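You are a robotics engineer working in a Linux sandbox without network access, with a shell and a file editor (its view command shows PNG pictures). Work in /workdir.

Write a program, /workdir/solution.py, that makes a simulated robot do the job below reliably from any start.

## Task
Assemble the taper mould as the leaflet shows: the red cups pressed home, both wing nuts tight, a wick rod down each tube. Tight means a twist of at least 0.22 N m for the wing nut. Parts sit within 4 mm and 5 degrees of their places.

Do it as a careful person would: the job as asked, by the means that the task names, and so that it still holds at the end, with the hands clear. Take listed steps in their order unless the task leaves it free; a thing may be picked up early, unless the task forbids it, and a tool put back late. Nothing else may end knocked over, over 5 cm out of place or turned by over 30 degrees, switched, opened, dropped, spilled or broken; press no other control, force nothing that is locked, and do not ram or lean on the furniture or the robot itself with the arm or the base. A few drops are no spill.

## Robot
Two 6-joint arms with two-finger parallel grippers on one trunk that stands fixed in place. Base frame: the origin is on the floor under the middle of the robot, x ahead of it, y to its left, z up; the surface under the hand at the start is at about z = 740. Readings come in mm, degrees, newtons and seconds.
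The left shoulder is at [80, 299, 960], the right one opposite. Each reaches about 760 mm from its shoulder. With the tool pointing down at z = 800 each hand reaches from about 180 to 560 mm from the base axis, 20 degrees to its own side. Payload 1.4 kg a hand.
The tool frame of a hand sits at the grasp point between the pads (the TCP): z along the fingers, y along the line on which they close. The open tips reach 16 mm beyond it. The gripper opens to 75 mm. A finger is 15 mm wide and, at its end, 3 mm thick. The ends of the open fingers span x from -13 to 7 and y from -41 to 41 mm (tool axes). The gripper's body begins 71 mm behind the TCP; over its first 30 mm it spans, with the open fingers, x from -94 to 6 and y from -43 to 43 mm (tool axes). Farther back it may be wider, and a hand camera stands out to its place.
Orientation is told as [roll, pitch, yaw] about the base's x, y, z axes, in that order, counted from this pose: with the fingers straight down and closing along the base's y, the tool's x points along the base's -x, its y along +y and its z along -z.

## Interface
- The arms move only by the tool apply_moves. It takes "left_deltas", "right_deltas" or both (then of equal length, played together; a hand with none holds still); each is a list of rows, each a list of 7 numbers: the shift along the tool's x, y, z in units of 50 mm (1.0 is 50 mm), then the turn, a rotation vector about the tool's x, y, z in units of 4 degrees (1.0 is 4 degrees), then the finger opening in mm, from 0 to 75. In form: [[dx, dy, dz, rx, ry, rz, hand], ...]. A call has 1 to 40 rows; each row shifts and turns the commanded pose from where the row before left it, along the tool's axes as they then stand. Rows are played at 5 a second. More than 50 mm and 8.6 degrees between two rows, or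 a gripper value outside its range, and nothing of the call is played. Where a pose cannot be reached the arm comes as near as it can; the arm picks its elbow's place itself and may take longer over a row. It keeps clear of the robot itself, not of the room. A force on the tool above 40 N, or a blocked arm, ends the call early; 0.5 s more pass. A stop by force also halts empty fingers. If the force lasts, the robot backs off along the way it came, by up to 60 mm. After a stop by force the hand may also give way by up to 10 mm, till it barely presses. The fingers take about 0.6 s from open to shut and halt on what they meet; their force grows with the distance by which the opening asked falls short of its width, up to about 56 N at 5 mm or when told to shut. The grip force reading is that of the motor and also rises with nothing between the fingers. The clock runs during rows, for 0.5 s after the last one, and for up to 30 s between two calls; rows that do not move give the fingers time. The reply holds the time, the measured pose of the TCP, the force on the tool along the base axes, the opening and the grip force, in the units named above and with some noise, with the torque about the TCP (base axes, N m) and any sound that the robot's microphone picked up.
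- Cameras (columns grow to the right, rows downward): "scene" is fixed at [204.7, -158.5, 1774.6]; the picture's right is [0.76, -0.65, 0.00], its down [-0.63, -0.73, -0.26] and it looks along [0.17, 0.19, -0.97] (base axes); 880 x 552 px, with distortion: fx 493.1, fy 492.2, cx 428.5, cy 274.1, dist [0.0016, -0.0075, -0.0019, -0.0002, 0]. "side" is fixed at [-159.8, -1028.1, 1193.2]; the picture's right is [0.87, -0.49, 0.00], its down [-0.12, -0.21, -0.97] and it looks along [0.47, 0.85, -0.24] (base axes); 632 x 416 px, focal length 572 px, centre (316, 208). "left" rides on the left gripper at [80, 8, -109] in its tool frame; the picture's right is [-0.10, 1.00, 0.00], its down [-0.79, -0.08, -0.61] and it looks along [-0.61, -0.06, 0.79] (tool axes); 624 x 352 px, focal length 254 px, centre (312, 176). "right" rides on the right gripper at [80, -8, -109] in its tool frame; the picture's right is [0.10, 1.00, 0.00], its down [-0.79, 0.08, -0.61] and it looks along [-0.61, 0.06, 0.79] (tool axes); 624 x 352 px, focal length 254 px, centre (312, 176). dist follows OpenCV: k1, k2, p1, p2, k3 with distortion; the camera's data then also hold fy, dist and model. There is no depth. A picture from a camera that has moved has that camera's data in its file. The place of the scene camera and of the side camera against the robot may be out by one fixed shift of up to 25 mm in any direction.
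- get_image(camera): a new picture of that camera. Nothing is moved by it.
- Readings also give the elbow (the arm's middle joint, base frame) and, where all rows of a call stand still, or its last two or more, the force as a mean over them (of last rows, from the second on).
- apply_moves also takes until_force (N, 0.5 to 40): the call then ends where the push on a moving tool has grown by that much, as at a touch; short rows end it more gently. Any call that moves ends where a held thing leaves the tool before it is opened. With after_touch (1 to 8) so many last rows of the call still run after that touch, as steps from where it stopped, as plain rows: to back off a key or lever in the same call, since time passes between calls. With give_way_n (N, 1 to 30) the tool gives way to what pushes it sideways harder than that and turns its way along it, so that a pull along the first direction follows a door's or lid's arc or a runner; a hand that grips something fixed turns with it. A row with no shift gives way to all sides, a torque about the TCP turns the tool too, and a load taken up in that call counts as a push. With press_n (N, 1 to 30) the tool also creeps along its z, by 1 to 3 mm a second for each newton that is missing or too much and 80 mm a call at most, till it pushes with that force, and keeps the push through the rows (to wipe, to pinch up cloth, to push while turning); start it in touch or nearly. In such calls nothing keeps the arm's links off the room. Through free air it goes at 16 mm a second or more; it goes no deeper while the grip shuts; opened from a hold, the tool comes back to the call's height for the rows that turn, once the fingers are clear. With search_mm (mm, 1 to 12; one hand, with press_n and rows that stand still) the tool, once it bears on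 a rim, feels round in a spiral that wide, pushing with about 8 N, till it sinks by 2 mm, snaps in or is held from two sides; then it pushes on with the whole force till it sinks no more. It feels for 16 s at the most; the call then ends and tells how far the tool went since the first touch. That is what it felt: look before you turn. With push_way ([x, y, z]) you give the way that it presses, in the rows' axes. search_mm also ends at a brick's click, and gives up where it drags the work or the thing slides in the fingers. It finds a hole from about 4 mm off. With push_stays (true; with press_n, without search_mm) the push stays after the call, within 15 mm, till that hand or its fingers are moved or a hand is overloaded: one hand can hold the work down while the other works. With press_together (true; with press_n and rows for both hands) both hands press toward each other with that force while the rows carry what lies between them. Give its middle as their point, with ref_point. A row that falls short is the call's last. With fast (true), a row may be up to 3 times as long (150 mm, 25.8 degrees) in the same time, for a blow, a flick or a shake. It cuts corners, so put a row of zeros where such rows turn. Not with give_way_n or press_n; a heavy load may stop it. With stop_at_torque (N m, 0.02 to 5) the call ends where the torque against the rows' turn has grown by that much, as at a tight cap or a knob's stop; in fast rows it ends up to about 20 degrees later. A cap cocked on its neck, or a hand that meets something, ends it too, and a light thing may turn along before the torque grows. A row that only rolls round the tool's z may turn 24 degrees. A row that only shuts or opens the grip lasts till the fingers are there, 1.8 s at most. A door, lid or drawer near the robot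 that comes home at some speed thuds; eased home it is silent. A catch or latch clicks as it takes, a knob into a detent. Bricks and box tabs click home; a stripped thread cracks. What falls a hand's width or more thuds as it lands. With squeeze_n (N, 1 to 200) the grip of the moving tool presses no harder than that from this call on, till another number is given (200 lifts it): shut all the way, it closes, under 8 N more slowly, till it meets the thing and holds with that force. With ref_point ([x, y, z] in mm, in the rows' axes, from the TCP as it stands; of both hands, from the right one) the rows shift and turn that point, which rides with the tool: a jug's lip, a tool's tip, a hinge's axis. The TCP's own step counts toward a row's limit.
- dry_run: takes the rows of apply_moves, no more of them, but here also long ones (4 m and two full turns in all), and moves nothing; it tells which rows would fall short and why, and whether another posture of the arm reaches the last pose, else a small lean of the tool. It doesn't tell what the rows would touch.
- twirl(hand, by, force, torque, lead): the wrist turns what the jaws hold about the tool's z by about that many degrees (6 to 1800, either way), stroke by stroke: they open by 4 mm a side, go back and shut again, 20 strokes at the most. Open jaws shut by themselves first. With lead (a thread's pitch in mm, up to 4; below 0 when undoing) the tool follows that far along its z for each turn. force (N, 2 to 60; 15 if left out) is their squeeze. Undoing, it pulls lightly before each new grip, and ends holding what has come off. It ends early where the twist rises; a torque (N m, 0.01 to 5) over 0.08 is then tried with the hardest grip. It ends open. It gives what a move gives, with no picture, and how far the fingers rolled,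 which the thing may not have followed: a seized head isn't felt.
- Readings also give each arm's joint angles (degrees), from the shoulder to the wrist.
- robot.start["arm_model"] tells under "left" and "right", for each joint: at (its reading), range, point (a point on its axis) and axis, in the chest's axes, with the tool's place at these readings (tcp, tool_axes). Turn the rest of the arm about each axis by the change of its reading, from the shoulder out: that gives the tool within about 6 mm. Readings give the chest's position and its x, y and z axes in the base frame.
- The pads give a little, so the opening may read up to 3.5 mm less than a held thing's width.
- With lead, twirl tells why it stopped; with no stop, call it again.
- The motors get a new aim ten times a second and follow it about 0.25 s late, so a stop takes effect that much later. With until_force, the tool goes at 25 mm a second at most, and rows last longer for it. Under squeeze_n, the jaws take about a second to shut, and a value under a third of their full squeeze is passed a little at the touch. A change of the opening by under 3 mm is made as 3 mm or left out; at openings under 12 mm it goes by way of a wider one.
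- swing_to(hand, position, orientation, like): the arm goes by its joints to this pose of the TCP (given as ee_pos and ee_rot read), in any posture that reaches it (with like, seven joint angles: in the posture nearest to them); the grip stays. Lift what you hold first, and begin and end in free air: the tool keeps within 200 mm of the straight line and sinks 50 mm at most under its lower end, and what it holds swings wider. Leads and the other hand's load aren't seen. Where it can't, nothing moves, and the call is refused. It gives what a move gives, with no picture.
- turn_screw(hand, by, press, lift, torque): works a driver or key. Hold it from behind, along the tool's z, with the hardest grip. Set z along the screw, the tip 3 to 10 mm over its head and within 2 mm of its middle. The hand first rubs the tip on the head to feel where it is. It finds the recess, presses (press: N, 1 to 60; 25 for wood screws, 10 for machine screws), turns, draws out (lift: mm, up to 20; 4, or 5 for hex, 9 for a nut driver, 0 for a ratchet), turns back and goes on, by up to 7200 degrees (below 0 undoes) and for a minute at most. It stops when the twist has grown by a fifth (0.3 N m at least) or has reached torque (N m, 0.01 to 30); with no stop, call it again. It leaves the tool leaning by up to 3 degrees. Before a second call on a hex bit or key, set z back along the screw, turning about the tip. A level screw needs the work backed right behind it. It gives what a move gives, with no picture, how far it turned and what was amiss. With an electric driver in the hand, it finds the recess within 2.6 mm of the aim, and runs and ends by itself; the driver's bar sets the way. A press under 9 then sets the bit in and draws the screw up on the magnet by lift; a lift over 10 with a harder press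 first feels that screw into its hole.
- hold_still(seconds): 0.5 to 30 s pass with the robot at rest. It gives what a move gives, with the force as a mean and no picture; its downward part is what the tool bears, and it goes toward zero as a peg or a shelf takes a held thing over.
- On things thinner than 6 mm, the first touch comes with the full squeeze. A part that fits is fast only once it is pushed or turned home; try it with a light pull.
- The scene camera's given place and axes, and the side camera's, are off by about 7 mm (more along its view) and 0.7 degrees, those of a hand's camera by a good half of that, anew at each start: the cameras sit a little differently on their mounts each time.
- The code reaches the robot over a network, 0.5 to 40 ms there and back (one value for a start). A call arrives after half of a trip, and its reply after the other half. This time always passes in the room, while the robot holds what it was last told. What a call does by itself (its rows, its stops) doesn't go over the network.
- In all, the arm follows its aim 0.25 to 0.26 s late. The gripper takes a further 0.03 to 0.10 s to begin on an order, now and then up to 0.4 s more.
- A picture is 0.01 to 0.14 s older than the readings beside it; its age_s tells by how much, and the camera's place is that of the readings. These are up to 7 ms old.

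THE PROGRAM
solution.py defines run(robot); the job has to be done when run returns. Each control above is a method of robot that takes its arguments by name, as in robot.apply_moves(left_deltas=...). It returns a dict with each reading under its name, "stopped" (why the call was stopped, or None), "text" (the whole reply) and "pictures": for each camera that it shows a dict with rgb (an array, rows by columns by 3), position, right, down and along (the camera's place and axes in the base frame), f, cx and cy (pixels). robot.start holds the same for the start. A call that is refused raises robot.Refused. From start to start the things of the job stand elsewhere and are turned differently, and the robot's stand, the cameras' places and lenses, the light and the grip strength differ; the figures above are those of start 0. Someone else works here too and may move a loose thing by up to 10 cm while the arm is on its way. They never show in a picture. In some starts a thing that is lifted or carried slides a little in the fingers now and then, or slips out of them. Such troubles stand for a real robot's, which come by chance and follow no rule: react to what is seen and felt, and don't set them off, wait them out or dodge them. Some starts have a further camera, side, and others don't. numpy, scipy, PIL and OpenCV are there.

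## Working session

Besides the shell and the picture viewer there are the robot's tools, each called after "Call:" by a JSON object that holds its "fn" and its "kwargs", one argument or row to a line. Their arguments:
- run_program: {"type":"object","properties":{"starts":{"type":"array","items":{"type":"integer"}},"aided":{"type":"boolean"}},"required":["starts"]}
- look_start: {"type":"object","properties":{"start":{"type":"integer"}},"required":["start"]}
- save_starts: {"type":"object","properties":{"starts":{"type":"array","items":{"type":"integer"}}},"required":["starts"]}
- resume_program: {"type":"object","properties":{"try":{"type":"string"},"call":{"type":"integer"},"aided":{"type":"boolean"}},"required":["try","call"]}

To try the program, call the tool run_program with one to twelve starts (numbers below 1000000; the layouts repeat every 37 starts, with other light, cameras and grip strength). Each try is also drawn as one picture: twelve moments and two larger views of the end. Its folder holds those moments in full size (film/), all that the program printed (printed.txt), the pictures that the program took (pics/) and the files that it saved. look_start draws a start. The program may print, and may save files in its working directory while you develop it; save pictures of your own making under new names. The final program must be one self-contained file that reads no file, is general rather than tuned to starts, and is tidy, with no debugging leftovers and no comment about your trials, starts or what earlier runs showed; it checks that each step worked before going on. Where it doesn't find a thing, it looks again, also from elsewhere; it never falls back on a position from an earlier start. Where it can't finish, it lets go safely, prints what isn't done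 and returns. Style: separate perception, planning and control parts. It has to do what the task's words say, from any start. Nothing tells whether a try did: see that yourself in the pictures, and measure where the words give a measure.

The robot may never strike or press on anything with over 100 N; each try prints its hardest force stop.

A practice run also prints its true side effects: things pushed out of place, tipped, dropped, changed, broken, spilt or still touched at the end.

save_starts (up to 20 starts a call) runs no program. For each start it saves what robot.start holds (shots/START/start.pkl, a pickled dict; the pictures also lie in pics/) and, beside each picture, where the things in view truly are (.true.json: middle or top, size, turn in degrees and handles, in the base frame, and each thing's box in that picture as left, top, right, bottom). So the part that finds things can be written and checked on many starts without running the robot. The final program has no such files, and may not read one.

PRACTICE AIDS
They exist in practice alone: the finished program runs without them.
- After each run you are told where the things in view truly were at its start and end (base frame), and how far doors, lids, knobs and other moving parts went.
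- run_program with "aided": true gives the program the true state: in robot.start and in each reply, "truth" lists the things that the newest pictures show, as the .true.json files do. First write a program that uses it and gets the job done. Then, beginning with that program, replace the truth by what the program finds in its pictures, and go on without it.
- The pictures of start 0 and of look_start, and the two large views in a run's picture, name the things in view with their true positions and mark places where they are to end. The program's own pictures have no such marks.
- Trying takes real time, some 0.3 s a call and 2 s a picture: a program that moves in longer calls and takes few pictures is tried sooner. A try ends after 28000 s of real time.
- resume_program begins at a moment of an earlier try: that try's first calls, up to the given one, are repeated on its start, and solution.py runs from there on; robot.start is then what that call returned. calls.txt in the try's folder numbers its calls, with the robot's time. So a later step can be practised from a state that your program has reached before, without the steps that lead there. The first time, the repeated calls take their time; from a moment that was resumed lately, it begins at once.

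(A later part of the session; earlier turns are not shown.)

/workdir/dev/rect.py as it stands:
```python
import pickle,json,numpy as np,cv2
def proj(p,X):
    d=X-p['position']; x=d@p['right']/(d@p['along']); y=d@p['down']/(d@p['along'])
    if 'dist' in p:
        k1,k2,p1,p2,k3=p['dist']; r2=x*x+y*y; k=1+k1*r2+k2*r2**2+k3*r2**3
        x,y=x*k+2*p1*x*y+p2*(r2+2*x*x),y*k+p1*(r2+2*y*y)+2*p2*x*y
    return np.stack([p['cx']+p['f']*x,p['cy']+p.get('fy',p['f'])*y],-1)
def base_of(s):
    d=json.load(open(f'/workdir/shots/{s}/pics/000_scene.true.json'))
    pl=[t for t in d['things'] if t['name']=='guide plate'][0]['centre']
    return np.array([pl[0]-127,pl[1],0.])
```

```bash
cd /workdir; cat dev/vis0.py; cat solution.py
```

```text
import numpy as np,cv2,pickle,sys
from kin0 import *
from rect import base_of
def expm(v): return cv2.Rodrigues(np.asarray(v,float))[0]
def logm(R): return Ro.from_matrix(R).as_rotvec()
CACHE=[None,None]
class View:
    def __init__(s,p):
        s.img=p['rgb'].astype('f4'); s.f=np.array([p['f'],p.get('fy',p['f'])]); s.c=np.array([p['cx']-.5,p['cy']-.5]); s.dist=p.get('dist')
        M=np.stack([p['right'],p['down'],p['along']],1); u,_,vt=np.linalg.svd(M); s.R=u@vt; s.t=np.array(p['position'],float)
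        s.mask=np.ones(s.img.shape[:2],bool)
    @property
    def lin(s):
        if CACHE[0] is not s: CACHE[:]=[s,(s.img/255)**2.2]
        return CACHE[1]
    def project(s,X):
        d=(X-s.t)@s.R; z=np.maximum(d[...,2:],1.); x=d[...,:2]/z
        if s.dist is not None:
            k1,k2,p1,p2,k3=s.dist; a,b=x[...,0],x[...,1]; r2=np.minimum(a*a+b*b,4); k=1+k1*r2+k2*r2**2
            x=np.stack([a*k+2*p1*a*b+p2*(r2+2*a*a),b*k+p1*(r2+2*b*b)+2*p2*a*b],-1)
        return x*s.f+s.c
    def ray(s,uv):
        x=(np.asarray(uv,float)-s.c)/s.f
        return np.concatenate([x,np.ones(x.shape[:-1]+(1,))],-1)@s.R.T
    def hit(s,uv,z):
        d=s.ray(uv); return s.t+d*((z-s.t[2])/d[...,2:])
    def ok(s,uv):
        h,w=s.mask.shape; i=np.clip(np.round(uv),0,[w-1,h-1]).astype(int)
        return (uv>2).all(-1)&(uv<[w-3,h-3]).all(-1)&s.mask[i[...,1],i[...,0]]
def measure(v,X,T,O,W,reach):
    uv=v.project(X); t=v.project(X+.1*T)-uv; t/=np.linalg.norm(t,axis=1,keepdims=True)+1e-12
    n=np.stack([t[:,1],-t[:,0]],1); n*=np.sign((n*(v.project(X+.1*O)-uv)).sum(1))[:,None]
    s=np.arange(-reach-3,reach+3.01,.5); prof=0;lin=0
    for k in(-1,0,1):
        P=(uv[:,None]+k*t[:,None]+s[None,:,None]*n[:,None]).astype('f4')
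        prof=prof+cv2.remap(v.img,P[...,0],P[...,1],cv2.INTER_LINEAR,borderMode=cv2.BORDER_REPLICATE)/3
        lin=lin+cv2.remap(v.lin,P[...,0],P[...,1],cv2.INTER_LINEAR,borderMode=cv2.BORDER_REPLICATE)/3
    L=np.einsum('nsc,nc->ns',np.log(prof+12),W)
    step=L[:,9:-3]-L[:,3:-9]; sc=s[6:-6]
    i=np.argmax(np.minimum(step,1.2)*(1-.5*(sc/reach)**2),1); r=np.arange(len(i)); st=step[r,i]; i=i+6
    prof=lin
    d=prof[r,i+4]-prof[r,i-4]
    k=np.arange(-3,4); g=np.einsum('nkc,nc->nk',prof[r[:,None],i[:,None]+k+1]-prof[r[:,None],i[:,None]+k-1],d)
    g=np.maximum(g-.4*g.max(1,keepdims=True),0)+1e-9
    off=s[i]+.5*(g*k).sum(1)/g.sum(1)
    q=uv+off[:,None]*n
    return q,n,(st>.15)&v.ok(uv)&v.ok(q)&((X-v.t)@v.R[:,2]>20),off
def seg(a,b,O,W,sp=6):
    a,b=np.array(a,float),np.array(b,float); L=np.linalg.norm(b-a); n=max(2,int(L/sp)); u=(np.arange(n)+.5)/n
    return a+u[:,None]*(b-a),np.tile((b-a)/L,(n,1)),np.tile(O,(n,1)).astype(float),np.tile(W,(n,1)).astype(float)
def circ(c,r,W,n=24):
    a=np.arange(n)*2*np.pi/n; O=np.stack([np.cos(a),np.sin(a),0*a],1)
    return np.array(c)+r*O,np.stack([-O[:,1],O[:,0],0*a],1),O,np.tile(W,(n,1)).astype(float)
def rect(x0,x1,y0,y1,zt,W,eye=None,zb=None,trim=3,nx=12,ny=40):
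    out=[]
    for a,b,O,n in(((x0,y0+trim),(x0,y1-trim),(-1,0,0),ny),((x1,y0+trim),(x1,y1-trim),(1,0,0),ny),((x0+trim,y0),(x1-trim,y0),(0,-1,0),nx),((x0+trim,y1),(x1-trim,y1),(0,1,0),nx)):
        z=zb if zb is not None and np.dot(eye-[*a,zt],O)>0 else zt
        out.append(seg([*a,z],[*b,z],O,W,np.hypot(a[0]-b[0],a[1]-b[1])/(n+.5)))
    return out
def hidden(eye,X,boxes):
    d=eye-X; d=np.where(abs(d)<1e-9,1e-9,d); lo=(boxes[None,:,0]-X[:,None])/d[:,None]; hi=(boxes[None,:,1]-X[:,None])/d[:,None]
    a=np.minimum(lo,hi).max(2); b=np.maximum(lo,hi).min(2)
    return ((b>a)&(a*np.linalg.norm(d,axis=1)[:,None]>3)).any(1)
G=dict(mx0=-146.,mx1=166.,my=376.,bx=40.,by=150.,bz=765.,kx=28.,ky=110.,kz=775.,sr=17.,sp=52.,px=127.,pw=22.,pl=150.,pz=775.,hr=13.,hp=52.,st=132.,sh=5.,rx0=-112.,rx1=130.,ry0=-333.,ry1=-307.,rz=797.,
   gy=320.,gx=15.,gp=70.,gz=768.,gr=9.,qy=-230.,qx0=-40.,qx1=60.,qz=760.,qr=3.,zp=845.,pr=8.)
UNGREEN=(2,-2,0); GREEN=(-1,2,-1); DARK=(-.8,0,0)
def board(g,eye):
    g=type('g',(),g); parts={}
    parts['mat']=rect(g.mx0,g.mx1,-g.my,g.my,753,UNGREEN,nx=40,ny=90)
    parts['base']=rect(-g.bx,g.bx,-g.by,g.by,g.bz,GREEN,eye,0,trim=8)
    parts['block']=rect(-g.kx,g.kx,-g.ky,g.ky,g.kz,DARK,trim=6,nx=8,ny=30)
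    parts['sock']=[circ([0,k*g.sp,g.sz],g.sr,(.8,0,0)) for k in(-1.5,-.5,.5,1.5)]
    parts['plate']=rect(g.px-g.pw,g.px+g.pw,-g.pl,g.pl,g.pz,(0,0,-.8),None,None,trim=8,nx=5,ny=30)
    parts['holes']=[circ([g.px,k*g.hp,g.hz],g.hr,(0,0,.8),12) for k in(-1.5,-.5,.5,1.5)]+[circ([g.px,k*g.st,g.hz],g.sh,(0,0,.8),8) for k in(-1,1)]
    parts['rack']=rect(g.rx0,g.rx1,g.ry0,g.ry1,g.rz,(-2,2,0),eye,753,trim=6,nx=30,ny=3)
    parts['peg']=[circ([g.gx+k*g.gp,g.gy,g.gz],g.gr,(-.8,0,0),10) for k in(-1.5,-.5,.5,1.5)]
    parts['qpeg']=[circ([x,g.qy,g.qz],g.qr,(-.8,0,0),6) for x in(g.qx0,g.qx1)]
    names=np.concatenate([[k]*len(c[0]) for k,v in parts.items() for c in v])
    return [np.concatenate([c[i] for v in parts.values() for c in v]) for i in range(4)]+[names]
BOX=np.array([[[-39,-149,753],[39,149,764]],[[103,-152,760],[151,152,773]],[[-111,-332,753],[129,-308,796]],[[-8,124,753],[8,140,870]],[[-8,-140,753],[8,-124,870]]],float)
def jac(v,X,n):
    d=(X-v.t)@v.R; z=d[:,2:]; a=n*v.f
    return np.concatenate([a/z,-(a*d[:,:2]).sum(1,keepdims=True)/z**2],1)@v.R.T
def locate(v,b,g=G,reaches=(30,30,20,12,6,3,3),sig=(15,.08)):
    t0,Rs=v.t.copy(),v.R.copy()
    for reach in reaches:
        X,T,O,W,nm=board(g,v.t-b); vis=~hidden(v.t-b,X,BOX)&(X[:,2]>700); X=X+b
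        if reach>10: vis&=np.isin(nm,['mat','base','plate','rack'])
        q,n,ok,off=measure(v,X,T,O,W,reach); ok&=vis
        for it in range(4):
            r=((q-v.project(X))*n).sum(1)[ok]; J=jac(v,X[ok],n[ok]); J=-np.concatenate([J,np.cross(X[ok]-v.t,J)],1)
            c=max(.6,reach/4); w=1/(1+(r/c)**2)**2/c**2
            P=np.diag([sig[0]**-2]*3+[sig[1]**-2]*3); e=np.r_[t0-v.t,logm(Rs@v.R.T)]
            H=J.T@(J*w[:,None])+P
            dx=np.linalg.solve(H,J.T@(w*r)+P@e); v.t=v.t+dx[:3]; v.R=expm(dx[3:])@v.R
    v.n_in=int((abs(r)<1).sum()); v.n_all=int((vis&v.ok(v.project(X))&((X-v.t)@v.R[:,2]>20)).sum()); v.cov=np.linalg.inv(H)
    return q,n,ok
def draw(v,X,scale=2,col=(255,0,255),im=None):
    if im is None: im=cv2.resize(v.img.astype('u1'),None,fx=scale,fy=scale,interpolation=cv2.INTER_CUBIC)
    for u in (v.project(X[(X-v.t)@v.R[:,2]>20])+.5)*scale-.5:
        if abs(u).max()<1e4: cv2.circle(im,(int(u[0]*8),int(u[1]*8)),9,col,-1,cv2.LINE_AA,3)
    return im
import sys
sys.path.insert(0,'/workdir/dev')
from ex import *
def run(robot):
    e=Ex(robot); rng=np.random.default_rng(3)
    for s in ('left','right'):
        o=robot.swing_to(hand=s,position=[300,300 if s=='left' else -300,1000],orientation=[0,0,0]); e.cmd[s]=(np.array([300,300 if s=='left' else -300,1000.]),R0)
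    # leaflet close-ups
    for p,r in (([610,-170,900],[0,-35,20]),([640,-150,880],[0,-42,10])):
        if ik('right',np.array(p),rpy(r))[0] is not None: e.go('right',p,r,pr=True); e.shot('right','leaf')
    e.go('right',[350,-250,980],[0,0,0])
    for gw,N,pl,rl in ((75,22,[330,190,1010],[0,0,-70]),(10,12,[300,190,1010],[0,-15,-60])):
        print(ik('left',np.array(pl),rpy(rl)))
        e.go('left',pl,rl,0,pr=True); e.shot('left','bg')
        Rl=rpy(rl); cam=np.array(pl)+Rl@[80,8,-109]; n=0
        while n<N:
            R=Ro.random(random_state=rng).as_matrix()
            d=Rl@np.array([-.3,rng.uniform(-.6,.6),.95]); c=cam+d/np.linalg.norm(d)*rng.uniform(230,290); p=c-R@[-30,0,-50]
            q,m=ik('right',p,R)
            if q is None or m<15 or (q-LO).min()<.08 or (HI-q).min()<.08: continue
            pts=np.array([[0,40,16],[0,-40,16],[-94,70,-70],[-94,-70,-70],[6,70,-70],[6,-70,-70],[90,0,-120],[-44,0,-200]])@R.T+p
            lp=np.array([[0,0,16],[-44,0,-90],[-94,0,-70]])@Rl.T+pl
            if pts[:,2].min()<885 or np.linalg.norm(pts[:,None]-lp,axis=2).min()<70: continue
            try: o=robot.swing_to(hand='right',position=p.tolist(),orientation=to_rpy(R).tolist())
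            except robot.Refused as x: print('ref',x); continue
            e.cmd['right']=(p,R); e.go('right',p,R,gw); e.shot('left','hull'); n+=1
            robot.swing_to(hand='right',position=[350,-150,1000],orientation=[0,-30,0]); e.cmd['right']=(np.array([350,-150,1000.]),rpy([0,-30,0]))
    e.save()
```

```bash
cd /workdir; cat > tmp/v.py <<'E'
import pickle,cv2,numpy as np
rec=pickle.load(open('runs/007_start1/rec.pkl','rb'))
print([(i,r['tag']) for i,r in enumerate(rec)])
ims=[r['pic']['rgb'][::-1,::-1] for r in rec if r['tag']=='leaf']
im=np.vstack([cv2.resize(i,None,fx=2,fy=2,interpolation=cv2.INTER_CUBIC) for i in ims])
cv2.imwrite('tmp/leaf.png',im[...,::-1])
ims=[r['pic']['rgb'][::-1,::-1] for r in rec if r['tag'] in('hull','bg')]
im=np.vstack([np.hstack([cv2.resize(i,(416,235),interpolation=cv2.INTER_AREA) for i in ims[k*4:k*4+4]]) for k in range(6)])
cv2.imwrite('tmp/hull.png',im[...,::-1])
E
python3 tmp/v.py
```

```text
[(0, 'leaf'), (1, 'leaf'), (2, 'bg'), (3, 'hull'), (4, 'hull'), (5, 'hull'), (6, 'hull'), (7, 'hull'), (8, 'hull'), (9, 'hull'), (10, 'hull'), (11, 'hull'), (12, 'hull'), (13, 'hull'), (14, 'hull'), (15, 'hull'), (16, 'hull'), (17, 'hull'), (18, 'hull'), (19, 'hull'), (20, 'hull'), (21, 'hull'), (22, 'hull'), (23, 'hull'), (24, 'hull'), (25, 'bg'), (26, 'hull'), (27, 'hull'), (28, 'hull'), (29, 'hull'), (30, 'hull'), (31, 'hull'), (32, 'hull'), (33, 'hull'), (34, 'hull'), (35, 'hull'), (36, 'hull'), (37, 'hull')]
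```

View /workdir/tmp/leaf.png

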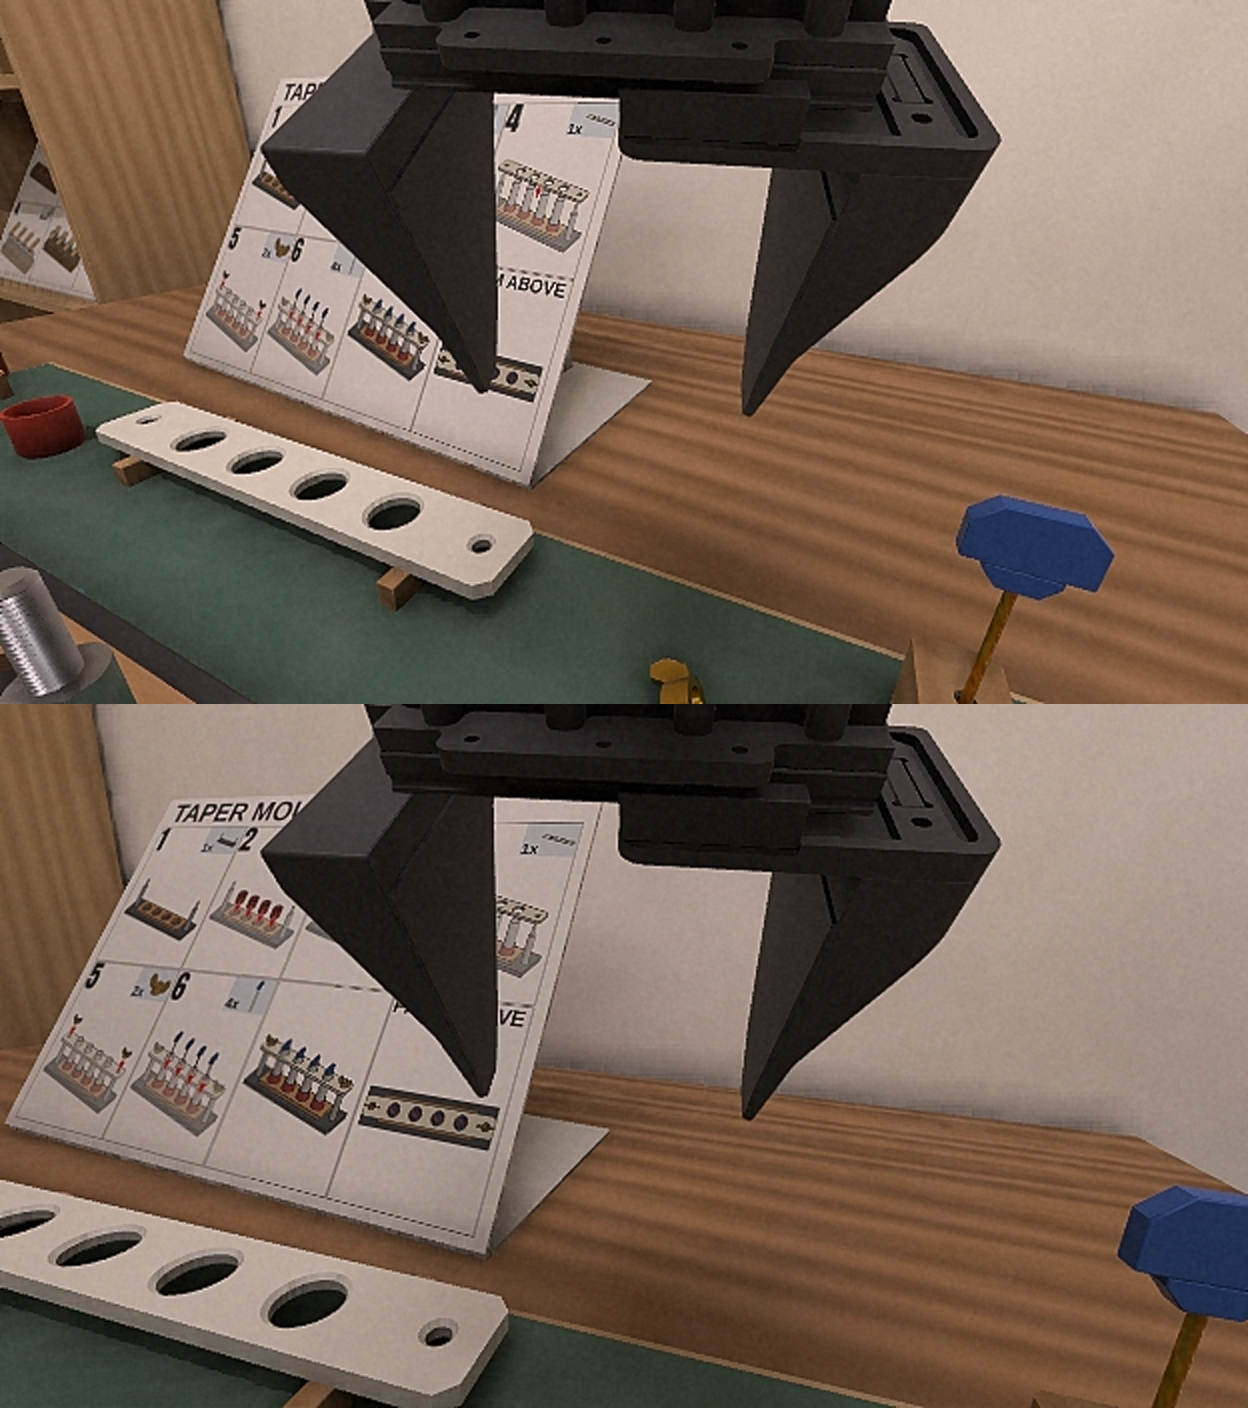

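View /workdir/tmp/hull.png

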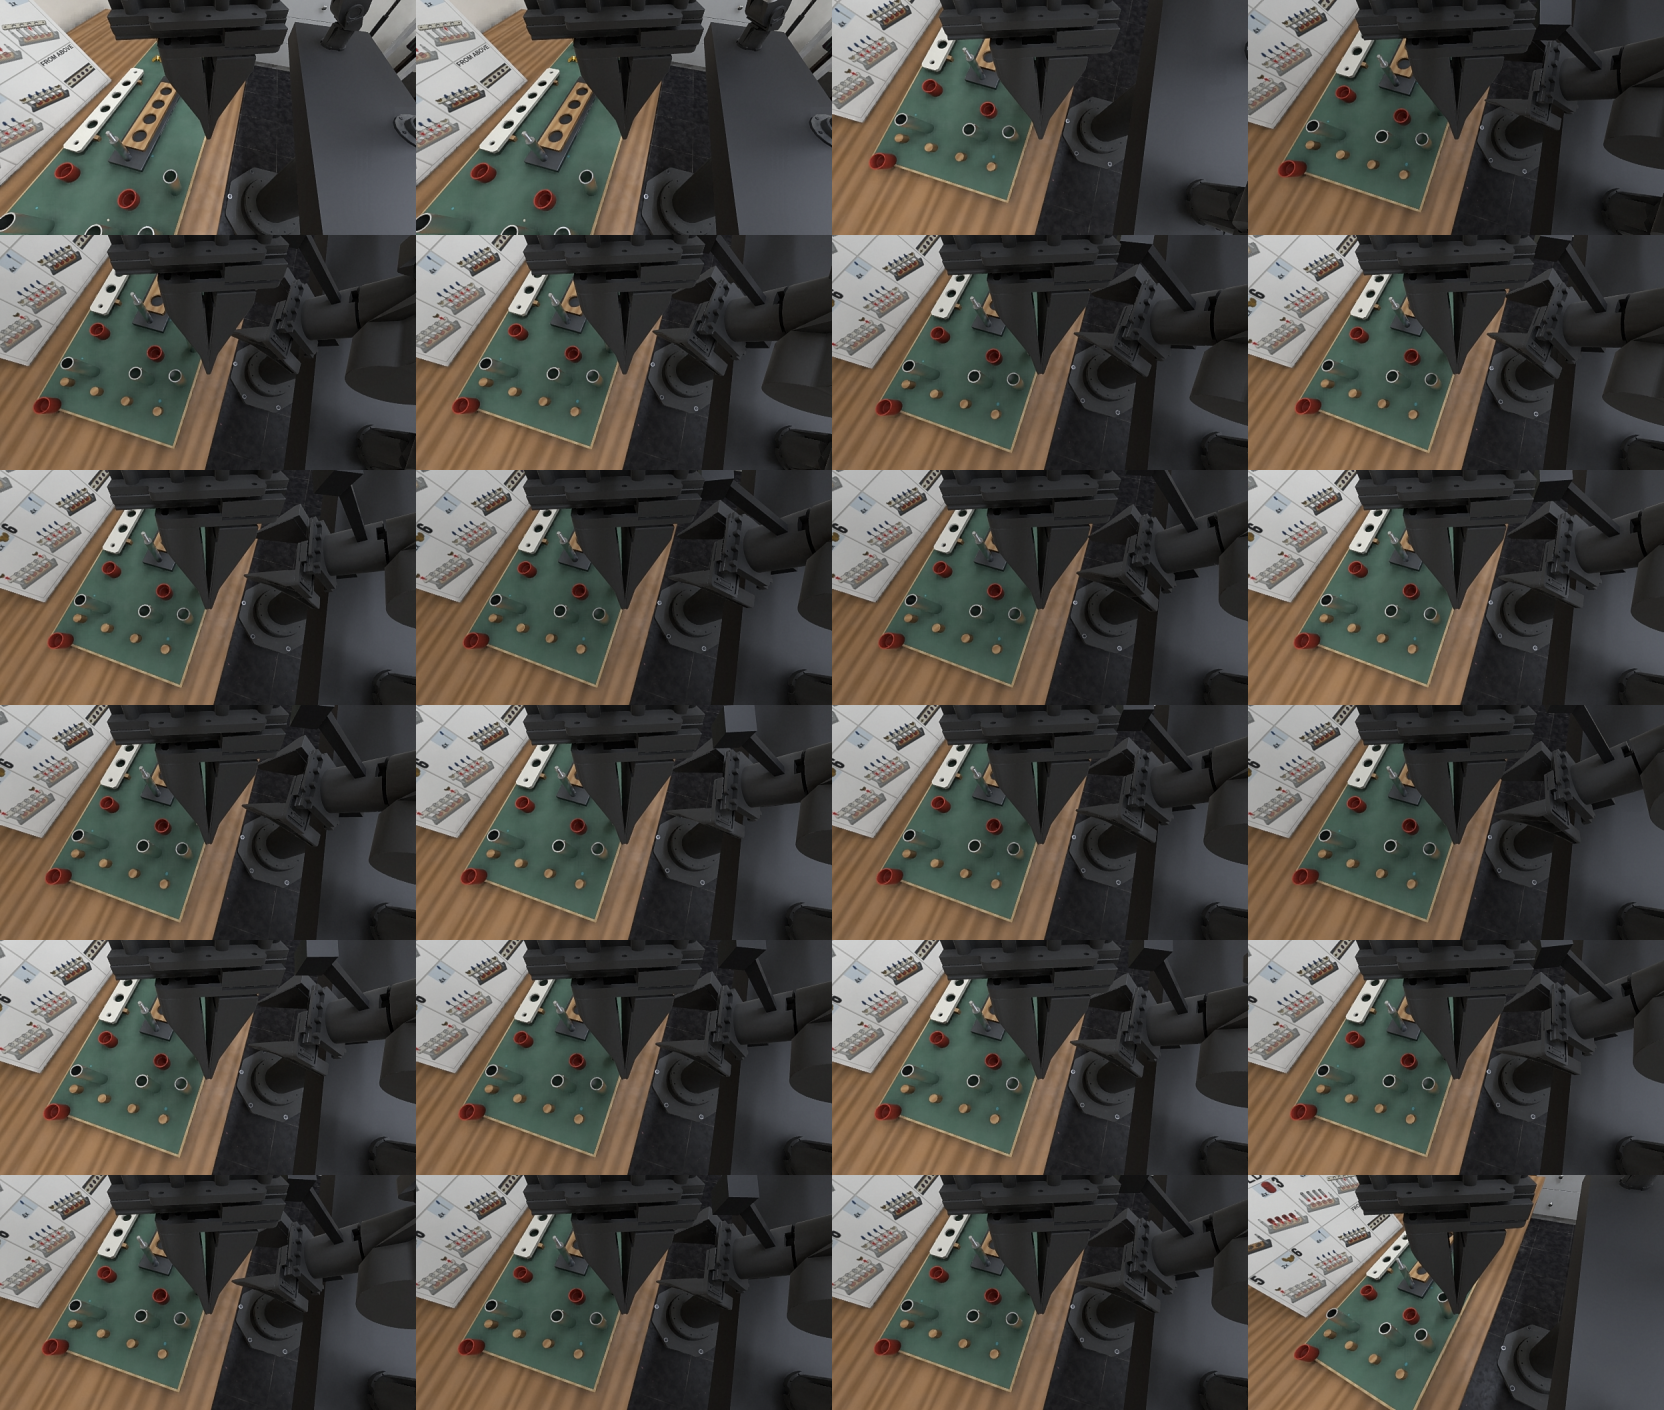

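```bash
cd /workdir; cat > tmp/v.py <<'E'
import pickle,cv2,numpy as np
rec=pickle.load(open('runs/007_start1/rec.pkl','rb'))
a=rec[1]['pic']['rgb'][::-1,::-1][140:240,0:260]
b=rec[2]['pic']['rgb'][::-1,::-1][40:200,0:170]
c=rec[25]['pic']['rgb'][::-1,::-1][0:160,90:260]
im=np.vstack([cv2.resize(a,(1360,523),interpolation=cv2.INTER_LANCZOS4),np.hstack([cv2.resize(x,None,fx=4,fy=4,interpolation=cv2.INTER_LANCZOS4) for x in (b,c)])])
cv2.imwrite('tmp/leaf.png',im[...,::-1])
for i in (2,3,4,5,6,7,25,26,27):
    s=rec[i]['st']; print(i,s['left_ee_pos'],s['left_ee_rot'],s['left_joint angles'],s['left_wrist_force'],'|',s['right_ee_pos'],s['right_ee_rot'],rec[i]['cmd']['right'][0].round(0))
E
python3 tmp/v.py; head -30 runs/007_start1/calls.txt | cut -c1-250; head -20 runs/007_start1/printed.txt | cut -c1-250
```

```text
2 [328.6, 191.6, 1010.2] [0.0, -0.2, -69.3] [27.7, 11.0, 0.0, 85.5, 83.3, 89.8, -41.6] [-1.4, 0.5, -1.2] | [352.5, -248.7, 977.5] [-0.3, 0.0, 0.5] [ 350. -250.  980.]
3 [329.1, 191.6, 1010.4] [0.0, -0.3, -69.2] [27.6, 11.0, 0.0, 85.5, 83.3, 89.8, -41.6] [0.2, 0.7, 0.7] | [345.9, -136.3, 945.1] [-0.9, -5.3, 34.8] [275. 175. 900.]
4 [328.6, 285.0, 1004.3] [3.9, 21.7, -66.6] [20.8, 14.0, 0.0, 90.2, 88.5, 108.2, -44.5] [-1.0, 2.3, -3.9] | [380.0, 77.9, 1085.7] [-52.5, 45.7, 114.6] [304. 182. 902.]
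5 [328.8, 278.3, 1004.2] [3.2, 20.0, -66.8] [21.1, 13.9, 0.0, 89.5, 88.5, 106.4, -44.5] [-0.3, 0.9, -0.3] | [279.3, 173.4, 908.0] [8.8, 37.8, -169.8] [281. 175. 906.]
6 [329.8, 277.5, 1005.9] [3.7, 19.5, -66.7] [21.2, 13.6, 0.0, 89.4, 88.3, 106.4, -44.5] [-0.6, 0.2, -0.1] | [291.3, 171.6, 905.2] [-6.7, 39.4, 170.1] [294. 171. 902.]
7 [330.7, 277.8, 1006.3] [4.1, 19.2, -66.4] [21.1, 13.5, 0.0, 89.3, 88.1, 106.5, -44.4] [0.2, 0.0, -0.4] | [278.3, 165.5, 901.3] [-0.2, 33.2, 170.6] [282. 165. 900.]
25 [305.3, 274.6, 1006.9] [8.0, 3.2, -57.9] [18.0, -1.7, 0.0, 101.2, 77.9, 98.1, -40.2] [0.9, 0.2, 0.8] | [352.8, -147.8, 999.1] [-0.3, -30.3, 0.7] [ 350. -150. 1000.]
26 [305.2, 274.7, 1006.8] [8.0, 3.2, -57.8] [18.0, -1.8, 0.0, 101.2, 77.8, 98.1, -40.2] [0.8, -0.7, 2.3] | [170.5, 166.3, 903.4] [6.1, 38.2, -30.2] [170. 167. 902.]
27 [305.0, 274.8, 1006.7] [7.9, 3.2, -57.8] [18.0, -1.8, 0.0, 101.3, 77.8, 98.1, -40.2] [0.2, 0.7, -0.2] | [261.2, 133.3, 907.1] [-10.9, 39.8, 174.5] [262. 137. 906.]
1 1.2 s swing_to
2 2.2 s swing_to
3 4.9 s apply_moves
4 4.9 s get_image
5 6.2 s apply_moves
6 6.3 s get_image
7 9.0 s apply_moves
8 11.7 s apply_moves
9 11.7 s get_image
10 17.6 s swing_to
11 18.7 s apply_moves
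12 18.7 s get_image
13 19.7 s swing_to
14 35.6 s swing_to
15 36.7 s apply_moves
16 36.7 s get_image
17 38.2 s swing_to
18 45.1 s swing_to
19 46.2 s apply_moves
20 46.2 s get_image
21 47.8 s swing_to
22 64.5 s swing_to
23 65.6 s apply_moves
24 65.6 s get_image
25 67.1 s swing_to
26 105.9 s swing_to
27 107.0 s apply_moves
28 107.1 s get_image
29 108.3 s swing_to
30 116.2 s swing_to
right [ 610. -170.  900.] [  0. -35.  20.] -> [608.7, -173.7, 905.4] [-0.2, -35.0, 19.4] [-3.9, -0.6, -0.3] [0.02, 0.0, -0.03] 75.0 None
right [ 640. -150.  880.] [  0. -42.  10.] -> [640.5, -151.9, 890.2] [0.1, -42.8, 10.2] [-0.7, -0.3, 0.3] [-0.02, -0.01, 0.01] 75.0 None
(array([-0.48809932,  0.20011867, -0.32560094,  0.12548227, -0.        ,
       -0.73363115]), np.float64(96.80792309855303))
left [ 330.  190. 1010.] [  0.   0. -70.] -> [328.6, 191.6, 1010.2] [0.0, -0.2, -69.3] [-1.4, 0.5, -1.2] [-0.02, -0.03, 0.0] 0.0 None
ref it found no way there; nothing moved
ref it found no way there; nothing moved
ref it found no way there; nothing moved
ref it found no way there; nothing moved
ref it found no way there; nothing moved
ref it found no way there; nothing moved
ref it found no way there; nothing moved
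ref it found no way there; nothing moved
ref it found no way there; nothing moved
ref it found no way there; nothing moved
ref it found no way there; nothing moved
ref it found no way there; nothing moved
ref it found no way there; nothing moved
ref it found no way there; nothing moved
ref it found no way there; nothing moved
```

View /workdir/tmp/leaf.png

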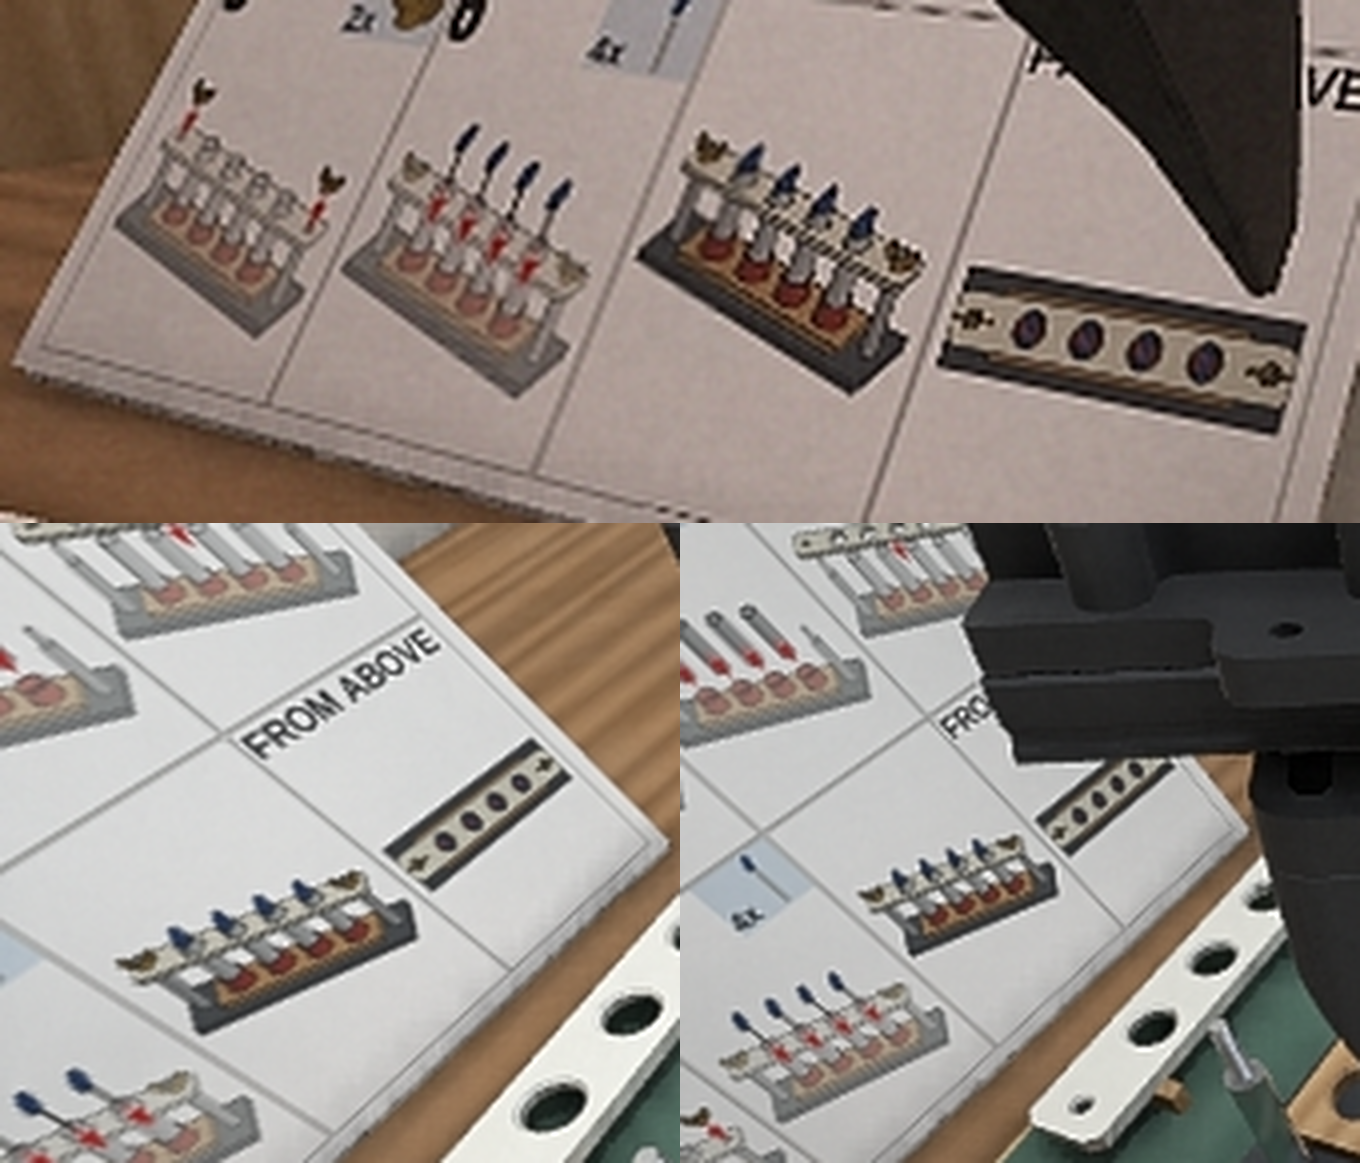

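```bash
cd /workdir
cat > dev/build.py <<'E'
import glob,sys
def source(upto='z'):
    fs=[f for f in sorted(glob.glob('/workdir/dev/src/*.py')) if f.split('/')[-1][0]<=upto]
    return '\n\n\n'.join(open(f).read().strip('\n') for f in fs)+'\n'
if __name__=='__main__':
    s=source(); open('/workdir/dev/mould.py','w').write(s)
    if 'final' in sys.argv: open('/workdir/solution.py','w').write(s)
    print(s.count('\n'),'lines')
E
python3 dev/build.py; cat dev/t5.py | head -50; cat dev/rect.py; python3 - <<'E'
import sys;sys.path.insert(0,'/workdir/dev')
import pickle
g,L=pickle.load(open('/workdir/tmp/loc4.pkl','rb'))
print(g); print(len(L)); print([(s,a,r['tag']) for s,a,r,v in L if s==0])
rec=pickle.load(open('/workdir/runs/004_start0/rec.pkl','rb'))
print([(r['cam'],r['tag']) for r in rec]); print({k:v for k,v in rec[3]['pic'].items() if k!='rgb'})
E
```

```text
286 lines
from vis0 import *
from t4 import grav
from scipy.optimize import least_squares
np.set_printoptions(precision=2,suppress=True,linewidth=220)
g,out=pickle.load(open('/workdir/tmp/loc4.pkl','rb'))
def frames(side,c):
    A=rz(c[0]); f=c[1]+c[2]; ph=f+c[3]; o=np.array([60,300 if side=='left' else -300,960.])
    s=o+A@[20,0,0]; e=s+A@ry(c[1])@[0,0,264]; w=e+A@ry(f)@[252.24,0,0]; W=w+A@ry(ph)@[0,0,-74]; R=A@ry(ph)@rx(c[4])@rz(c[5])@R0
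    return [o,s,e,w,W,W],[A[:,2],A[:,1],A[:,1],A[:,1],A@ry(ph)[:,0],-R[:,2]],[np.eye(3),A,A@ry(c[1]),A@ry(f),A@ry(ph),A@ry(ph)@rx(c[4])],W+R@[44,0,166.3],R
def tw(P,ax,t): return np.r_[np.cross(ax,t-P)*np.pi/180,ax]
tot={}
for s in range(4):
    for side in('left','right'):
        D=[(r,v) for a,b,r,v in out if a==s and b==side and v.n_in>.6*v.n_all and v.n_in>120]
        Y=[];F={};Wt=[]
        for r,v in D:
            c=canon(side,r['st'][side+'_joint angles']); lag=np.degrees(ik(side,*r['cmd'][side])[0]-c); Gv=grav(c)
            P,ax,Fr,p,R=frames(side,c); v0=View(r['pic']); t=v0.t
            Y.append(np.r_[v.t-t,np.degrees(logm(v.R@v0.R.T))]); J=np.stack([tw(P[i],ax[i],t) for i in range(6)],1)
            S=np.diag([1,1,1,57.3,57.3,57.3]); Wt.append(np.linalg.cholesky(np.linalg.inv(S@v.cov@S*1+np.diag([.3]*3+[.04]*3)**2)).T)
            tr=lambda M:np.r_[M,np.zeros((3,M.shape[1]))]
            f=dict(off=J*2,mt=tr(R)*4,mr=np.r_[np.zeros((3,3)),R]*.5,grav=J*Gv*[1,.1,.1,.5,.5,.5],lag=J*np.tanh(lag/.15)*.1,laglin=J*lag*.2,gain=J*c*1,sin=np.c_[J*np.sin(c),J*np.cos(c)]*.5,sin2=np.c_[J*np.sin(2*c),J*np.cos(2*c)]*.3,
                bt=tr(np.eye(3))*3,br=np.stack([tw(P[0],np.eye(3)[i],t) for i in range(2)],1)*.5,
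                ln=np.concatenate([tr(M) for M in Fr[1:]],1)*1,tilt=np.stack([tw(P[i],Fr[i][:,k],t) for i in range(1,6) for k in range(3)],1)*.3,
                sag=np.stack([tw(P[0],ax[1],t)*Gv[1]*.05],1))
            for k in f: F.setdefault(k,[]).append(f[k])
        Y=np.array(Y);Wt=np.array(Wt)
        def fit(keys,pr=False):
            A=np.concatenate([np.array(F[k]) for k in keys],2); Aw=Wt@A; Yw=(Wt@Y[...,None])[...,0]; w=np.ones(len(Y))
            for it in range(3):
                Hs=np.einsum('n,nia,nib->nab',w,Aw,Aw); Bs=np.einsum('n,nia,ni->na',w,Aw,Yw); H=Hs.sum(0)+np.eye(A.shape[2]); x=np.linalg.solve(H,Bs.sum(0))
                e=((Yw-Aw@x)**2).sum(1); w=1/(1+e/(3*np.median(e)))
            r=np.array([Y[i]-A[i]@np.linalg.solve(H-Hs[i],Bs.sum(0)-Bs[i]) for i in range(len(Y))])
            if pr:
                i=0;print(s,side,end=' ')
                for k in keys: n=F[k][0].shape[1]; print(k,x[i:i+n],end=' ') if k in pr else 0; i+=n
                print()
            tot.setdefault(' '.join(keys[3:]),[]).append(r)
        B=['off','mt','mr']
        for ex in ([],['grav'],['grav','lag'],['grav','lag','bt'],['grav','lag','bt','br'],['grav','lag','ln'],['grav','lag','tilt'],['grav','lag','sin'],['grav','lag','bt','br','ln'],['grav','lag','bt','br','tilt'],['grav','lag','bt','br','sin'],['grav','lag','bt','br','gain'],['grav','laglin','bt','br','gain'],['grav','lag','bt','br','ln','tilt','sin','sin2','laglin']): fit(B+ex,ex==['grav','lag','bt','br','gain'] and B+ex)
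for k,v in tot.items(): print(k.ljust(40),1.48*np.median(abs(np.concatenate(v)),0))
import pickle,json,numpy as np,cv2
def proj(p,X):
    d=X-p['position']; x=d@p['right']/(d@p['along']); y=d@p['down']/(d@p['along'])
    if 'dist' in p:
        k1,k2,p1,p2,k3=p['dist']; r2=x*x+y*y; k=1+k1*r2+k2*r2**2+k3*r2**3
        x,y=x*k+2*p1*x*y+p2*(r2+2*x*x),y*k+p1*(r2+2*y*y)+2*p2*x*y
    return np.stack([p['cx']+p['f']*x,p['cy']+p.get('fy',p['f'])*y],-1)
def base_of(s):
    d=json.load(open(f'/workdir/shots/{s}/pics/000_scene.true.json'))
    pl=[t for t in d['things'] if t['name']=='guide plate'][0]['centre']
    return np.array([pl[0]-127,pl[1],0.])
{'mx0': np.float64(-144.79298200432743), 'mx1': np.float64(165.06550390471457), 'my': np.float64(374.9612768225589), 'bx': np.float64(39.595076512133055), 'by': np.float64(149.549713595232), 'bz': np.float64(766.9191340194831), 'kx': np.float64(28.05908732019546), 'ky': np.float64(110.0500622598743), 'kz': np.float64(777.691274546983), 'sr': np.float64(16.50378372067933), 'sp': 52, 'px': np.float64(126.81396590721981), 'pw': np.float64(22.172319590494016), 'pl': np.float64(150.09283318032314), 'pz': np.float64(775.8849095678065), 'hr': np.float64(12.214697135168441), 'hp': 52, 'st': 132, 'sh': np.float64(4.370809702634495), 'rx0': np.float64(-114.71866320830728), 'rx1': np.float64(129.67013596161084), 'ry0': np.float64(-332.87281233142653), 'ry1': np.float64(-307.15404484953376), 'rz': np.float64(798.631943930756), 'gy': np.float64(319.72241848769585), 'gx': np.float64(9.8523362084847), 'gp': np.float64(69.9001782107225), 'gz': np.float64(772.9523587880959), 'gr': np.float64(8.54161092818958), 'qy': np.float64(-224.87359928229907), 'qx0': np.float64(-38.866995001222435), 'qx1': np.float64(58.906013911681804), 'qz': np.float64(762.8221025083566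), 'qr': np.float64(3.0013246033631376), 'zp': 845.0, 'pr': 8.0, 'sz': np.float64(775.6035142075348), 'hz': np.float64(773.8302415282666)}
288
[(0, 'left', 'cal'), (0, 'left', 'cal'), (0, 'left', 'cal'), (0, 'left', 'cal'), (0, 'left', 'cal'), (0, 'left', 'cal'), (0, 'left', 'cal'), (0, 'left', 'cal'), (0, 'left', 'cal'), (0, 'left', 'cal'), (0, 'left', 'cal'), (0, 'left', 'cal'), (0, 'left', 'cal'), (0, 'left', 'cal'), (0, 'left', 'cal'), (0, 'left', 'cal'), (0, 'left', 'cal'), (0, 'left', 'cal'), (0, 'left', 'cal'), (0, 'left', 'cal'), (0, 'left', 'cal'), (0, 'left', 'cal'), (0, 'left', 'cal'), (0, 'left', 'cal'), (0, 'left', 'cal'), (0, 'left', 'cal'), (0, 'left', 'cal'), (0, 'left', 'cal'), (0, 'left', 'cal'), (0, 'left', 'cal'), (0, 'left', 'cal'), (0, 'left', 'cal'), (0, 'left', 'cal'), (0, 'left', 'cal'), (0, 'left', 'cal'), (0, 'left', 'cal'), (0, 'right', 'cal'), (0, 'right', 'cal'), (0, 'right', 'cal'), (0, 'right', 'cal'), (0, 'right', 'cal'), (0, 'right', 'cal'), (0, 'right', 'cal'), (0, 'right', 'cal'), (0, 'right', 'cal'), (0, 'right', 'cal'), (0, 'right', 'cal'), (0, 'right', 'cal'), (0, 'right', 'cal'), (0, 'right', 'cal'), (0, 'right', 'cal'), (0, 'right', 'cal'), (0, 'right', 'cal'), (0, 'right', 'cal'), (0, 'right', 'cal'), (0, 'right', 'cal'), (0, 'right', 'cal'), (0, 'right', 'cal'), (0, 'right', 'cal'), (0, 'right', 'cal'), (0, 'right', 'cal'), (0, 'right', 'cal'), (0, 'right', 'cal'), (0, 'right', 'cal'), (0, 'right', 'cal'), (0, 'right', 'cal'), (0, 'right', 'cal'), (0, 'right', 'cal'), (0, 'right', 'cal'), (0, 'right', 'cal'), (0, 'right', 'cal'), (0, 'right', 'cal')]
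[('left', 'cal'), ('left', 'cal'), ('left', 'cal'), ('left', 'cal'), ('left', 'cal'), ('left', 'cal'), ('left', 'cal'), ('left', 'cal'), ('left', 'cal'), ('left', 'cal'), ('left', 'cal'), ('left', 'cal'), ('left', 'cal'), ('left', 'cal'), ('left', 'cal'), ('left', 'cal'), ('left', 'cal'), ('left', 'cal'), ('left', 'cal'), ('left', 'cal'), ('left', 'cal'), ('left', 'cal'), ('left', 'cal'), ('left', 'cal'), ('left', 'cal'), ('left', 'cal'), ('left', 'cal'), ('left', 'cal'), ('left', 'cal'), ('left', 'cal'), ('left', 'cal'), ('left', 'cal'), ('left', 'cal'), ('left', 'cal'), ('left', 'cal'), ('left', 'cal'), ('left', 'fing'), ('left', 'fing'), ('left', 'fing'), ('left', 'fing'), ('left', 'fing'), ('left', 'fing'), ('right', 'cal'), ('right', 'cal'), ('right', 'cal'), ('right', 'cal'), ('right', 'cal'), ('right', 'cal'), ('right', 'cal'), ('right', 'cal'), ('right', 'cal'), ('right', 'cal'), ('right', 'cal'), ('right', 'cal'), ('right', 'cal'), ('right', 'cal'), ('right', 'cal'), ('right', 'cal'), ('right', 'cal'), ('right', 'cal'), ('right', 'cal'), ('right', 'cal'), ('right', 'cal'), ('right', 'cal'), ('right', 'cal'), ('right', 'cal'), ('right', 'cal'), ('right', 'cal'), ('right', 'cal'), ('right', 'cal'), ('right', 'cal'), ('right', 'cal'), ('right', 'cal'), ('right', 'cal'), ('right', 'cal'), ('right', 'cal'), ('right', 'cal'), ('right', 'cal'), ('right', 'fing'), ('right', 'fing'), ('right', 'fing'), ('right', 'fing'), ('right', 'fing'), ('right', 'fing')]
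{'position': array([ 278.9,  131.8, 1042.1]), 'right': array([-0.6877,  0.7192,  0.0989]), 'down': array([0.6144, 0.5039, 0.607 ]), 'along': array([ 0.3868,  0.4783, -0.7885]), 'f': 254.5, 'cx': 312.0, 'cy': 176.0, 'age_s': 0.041}
```

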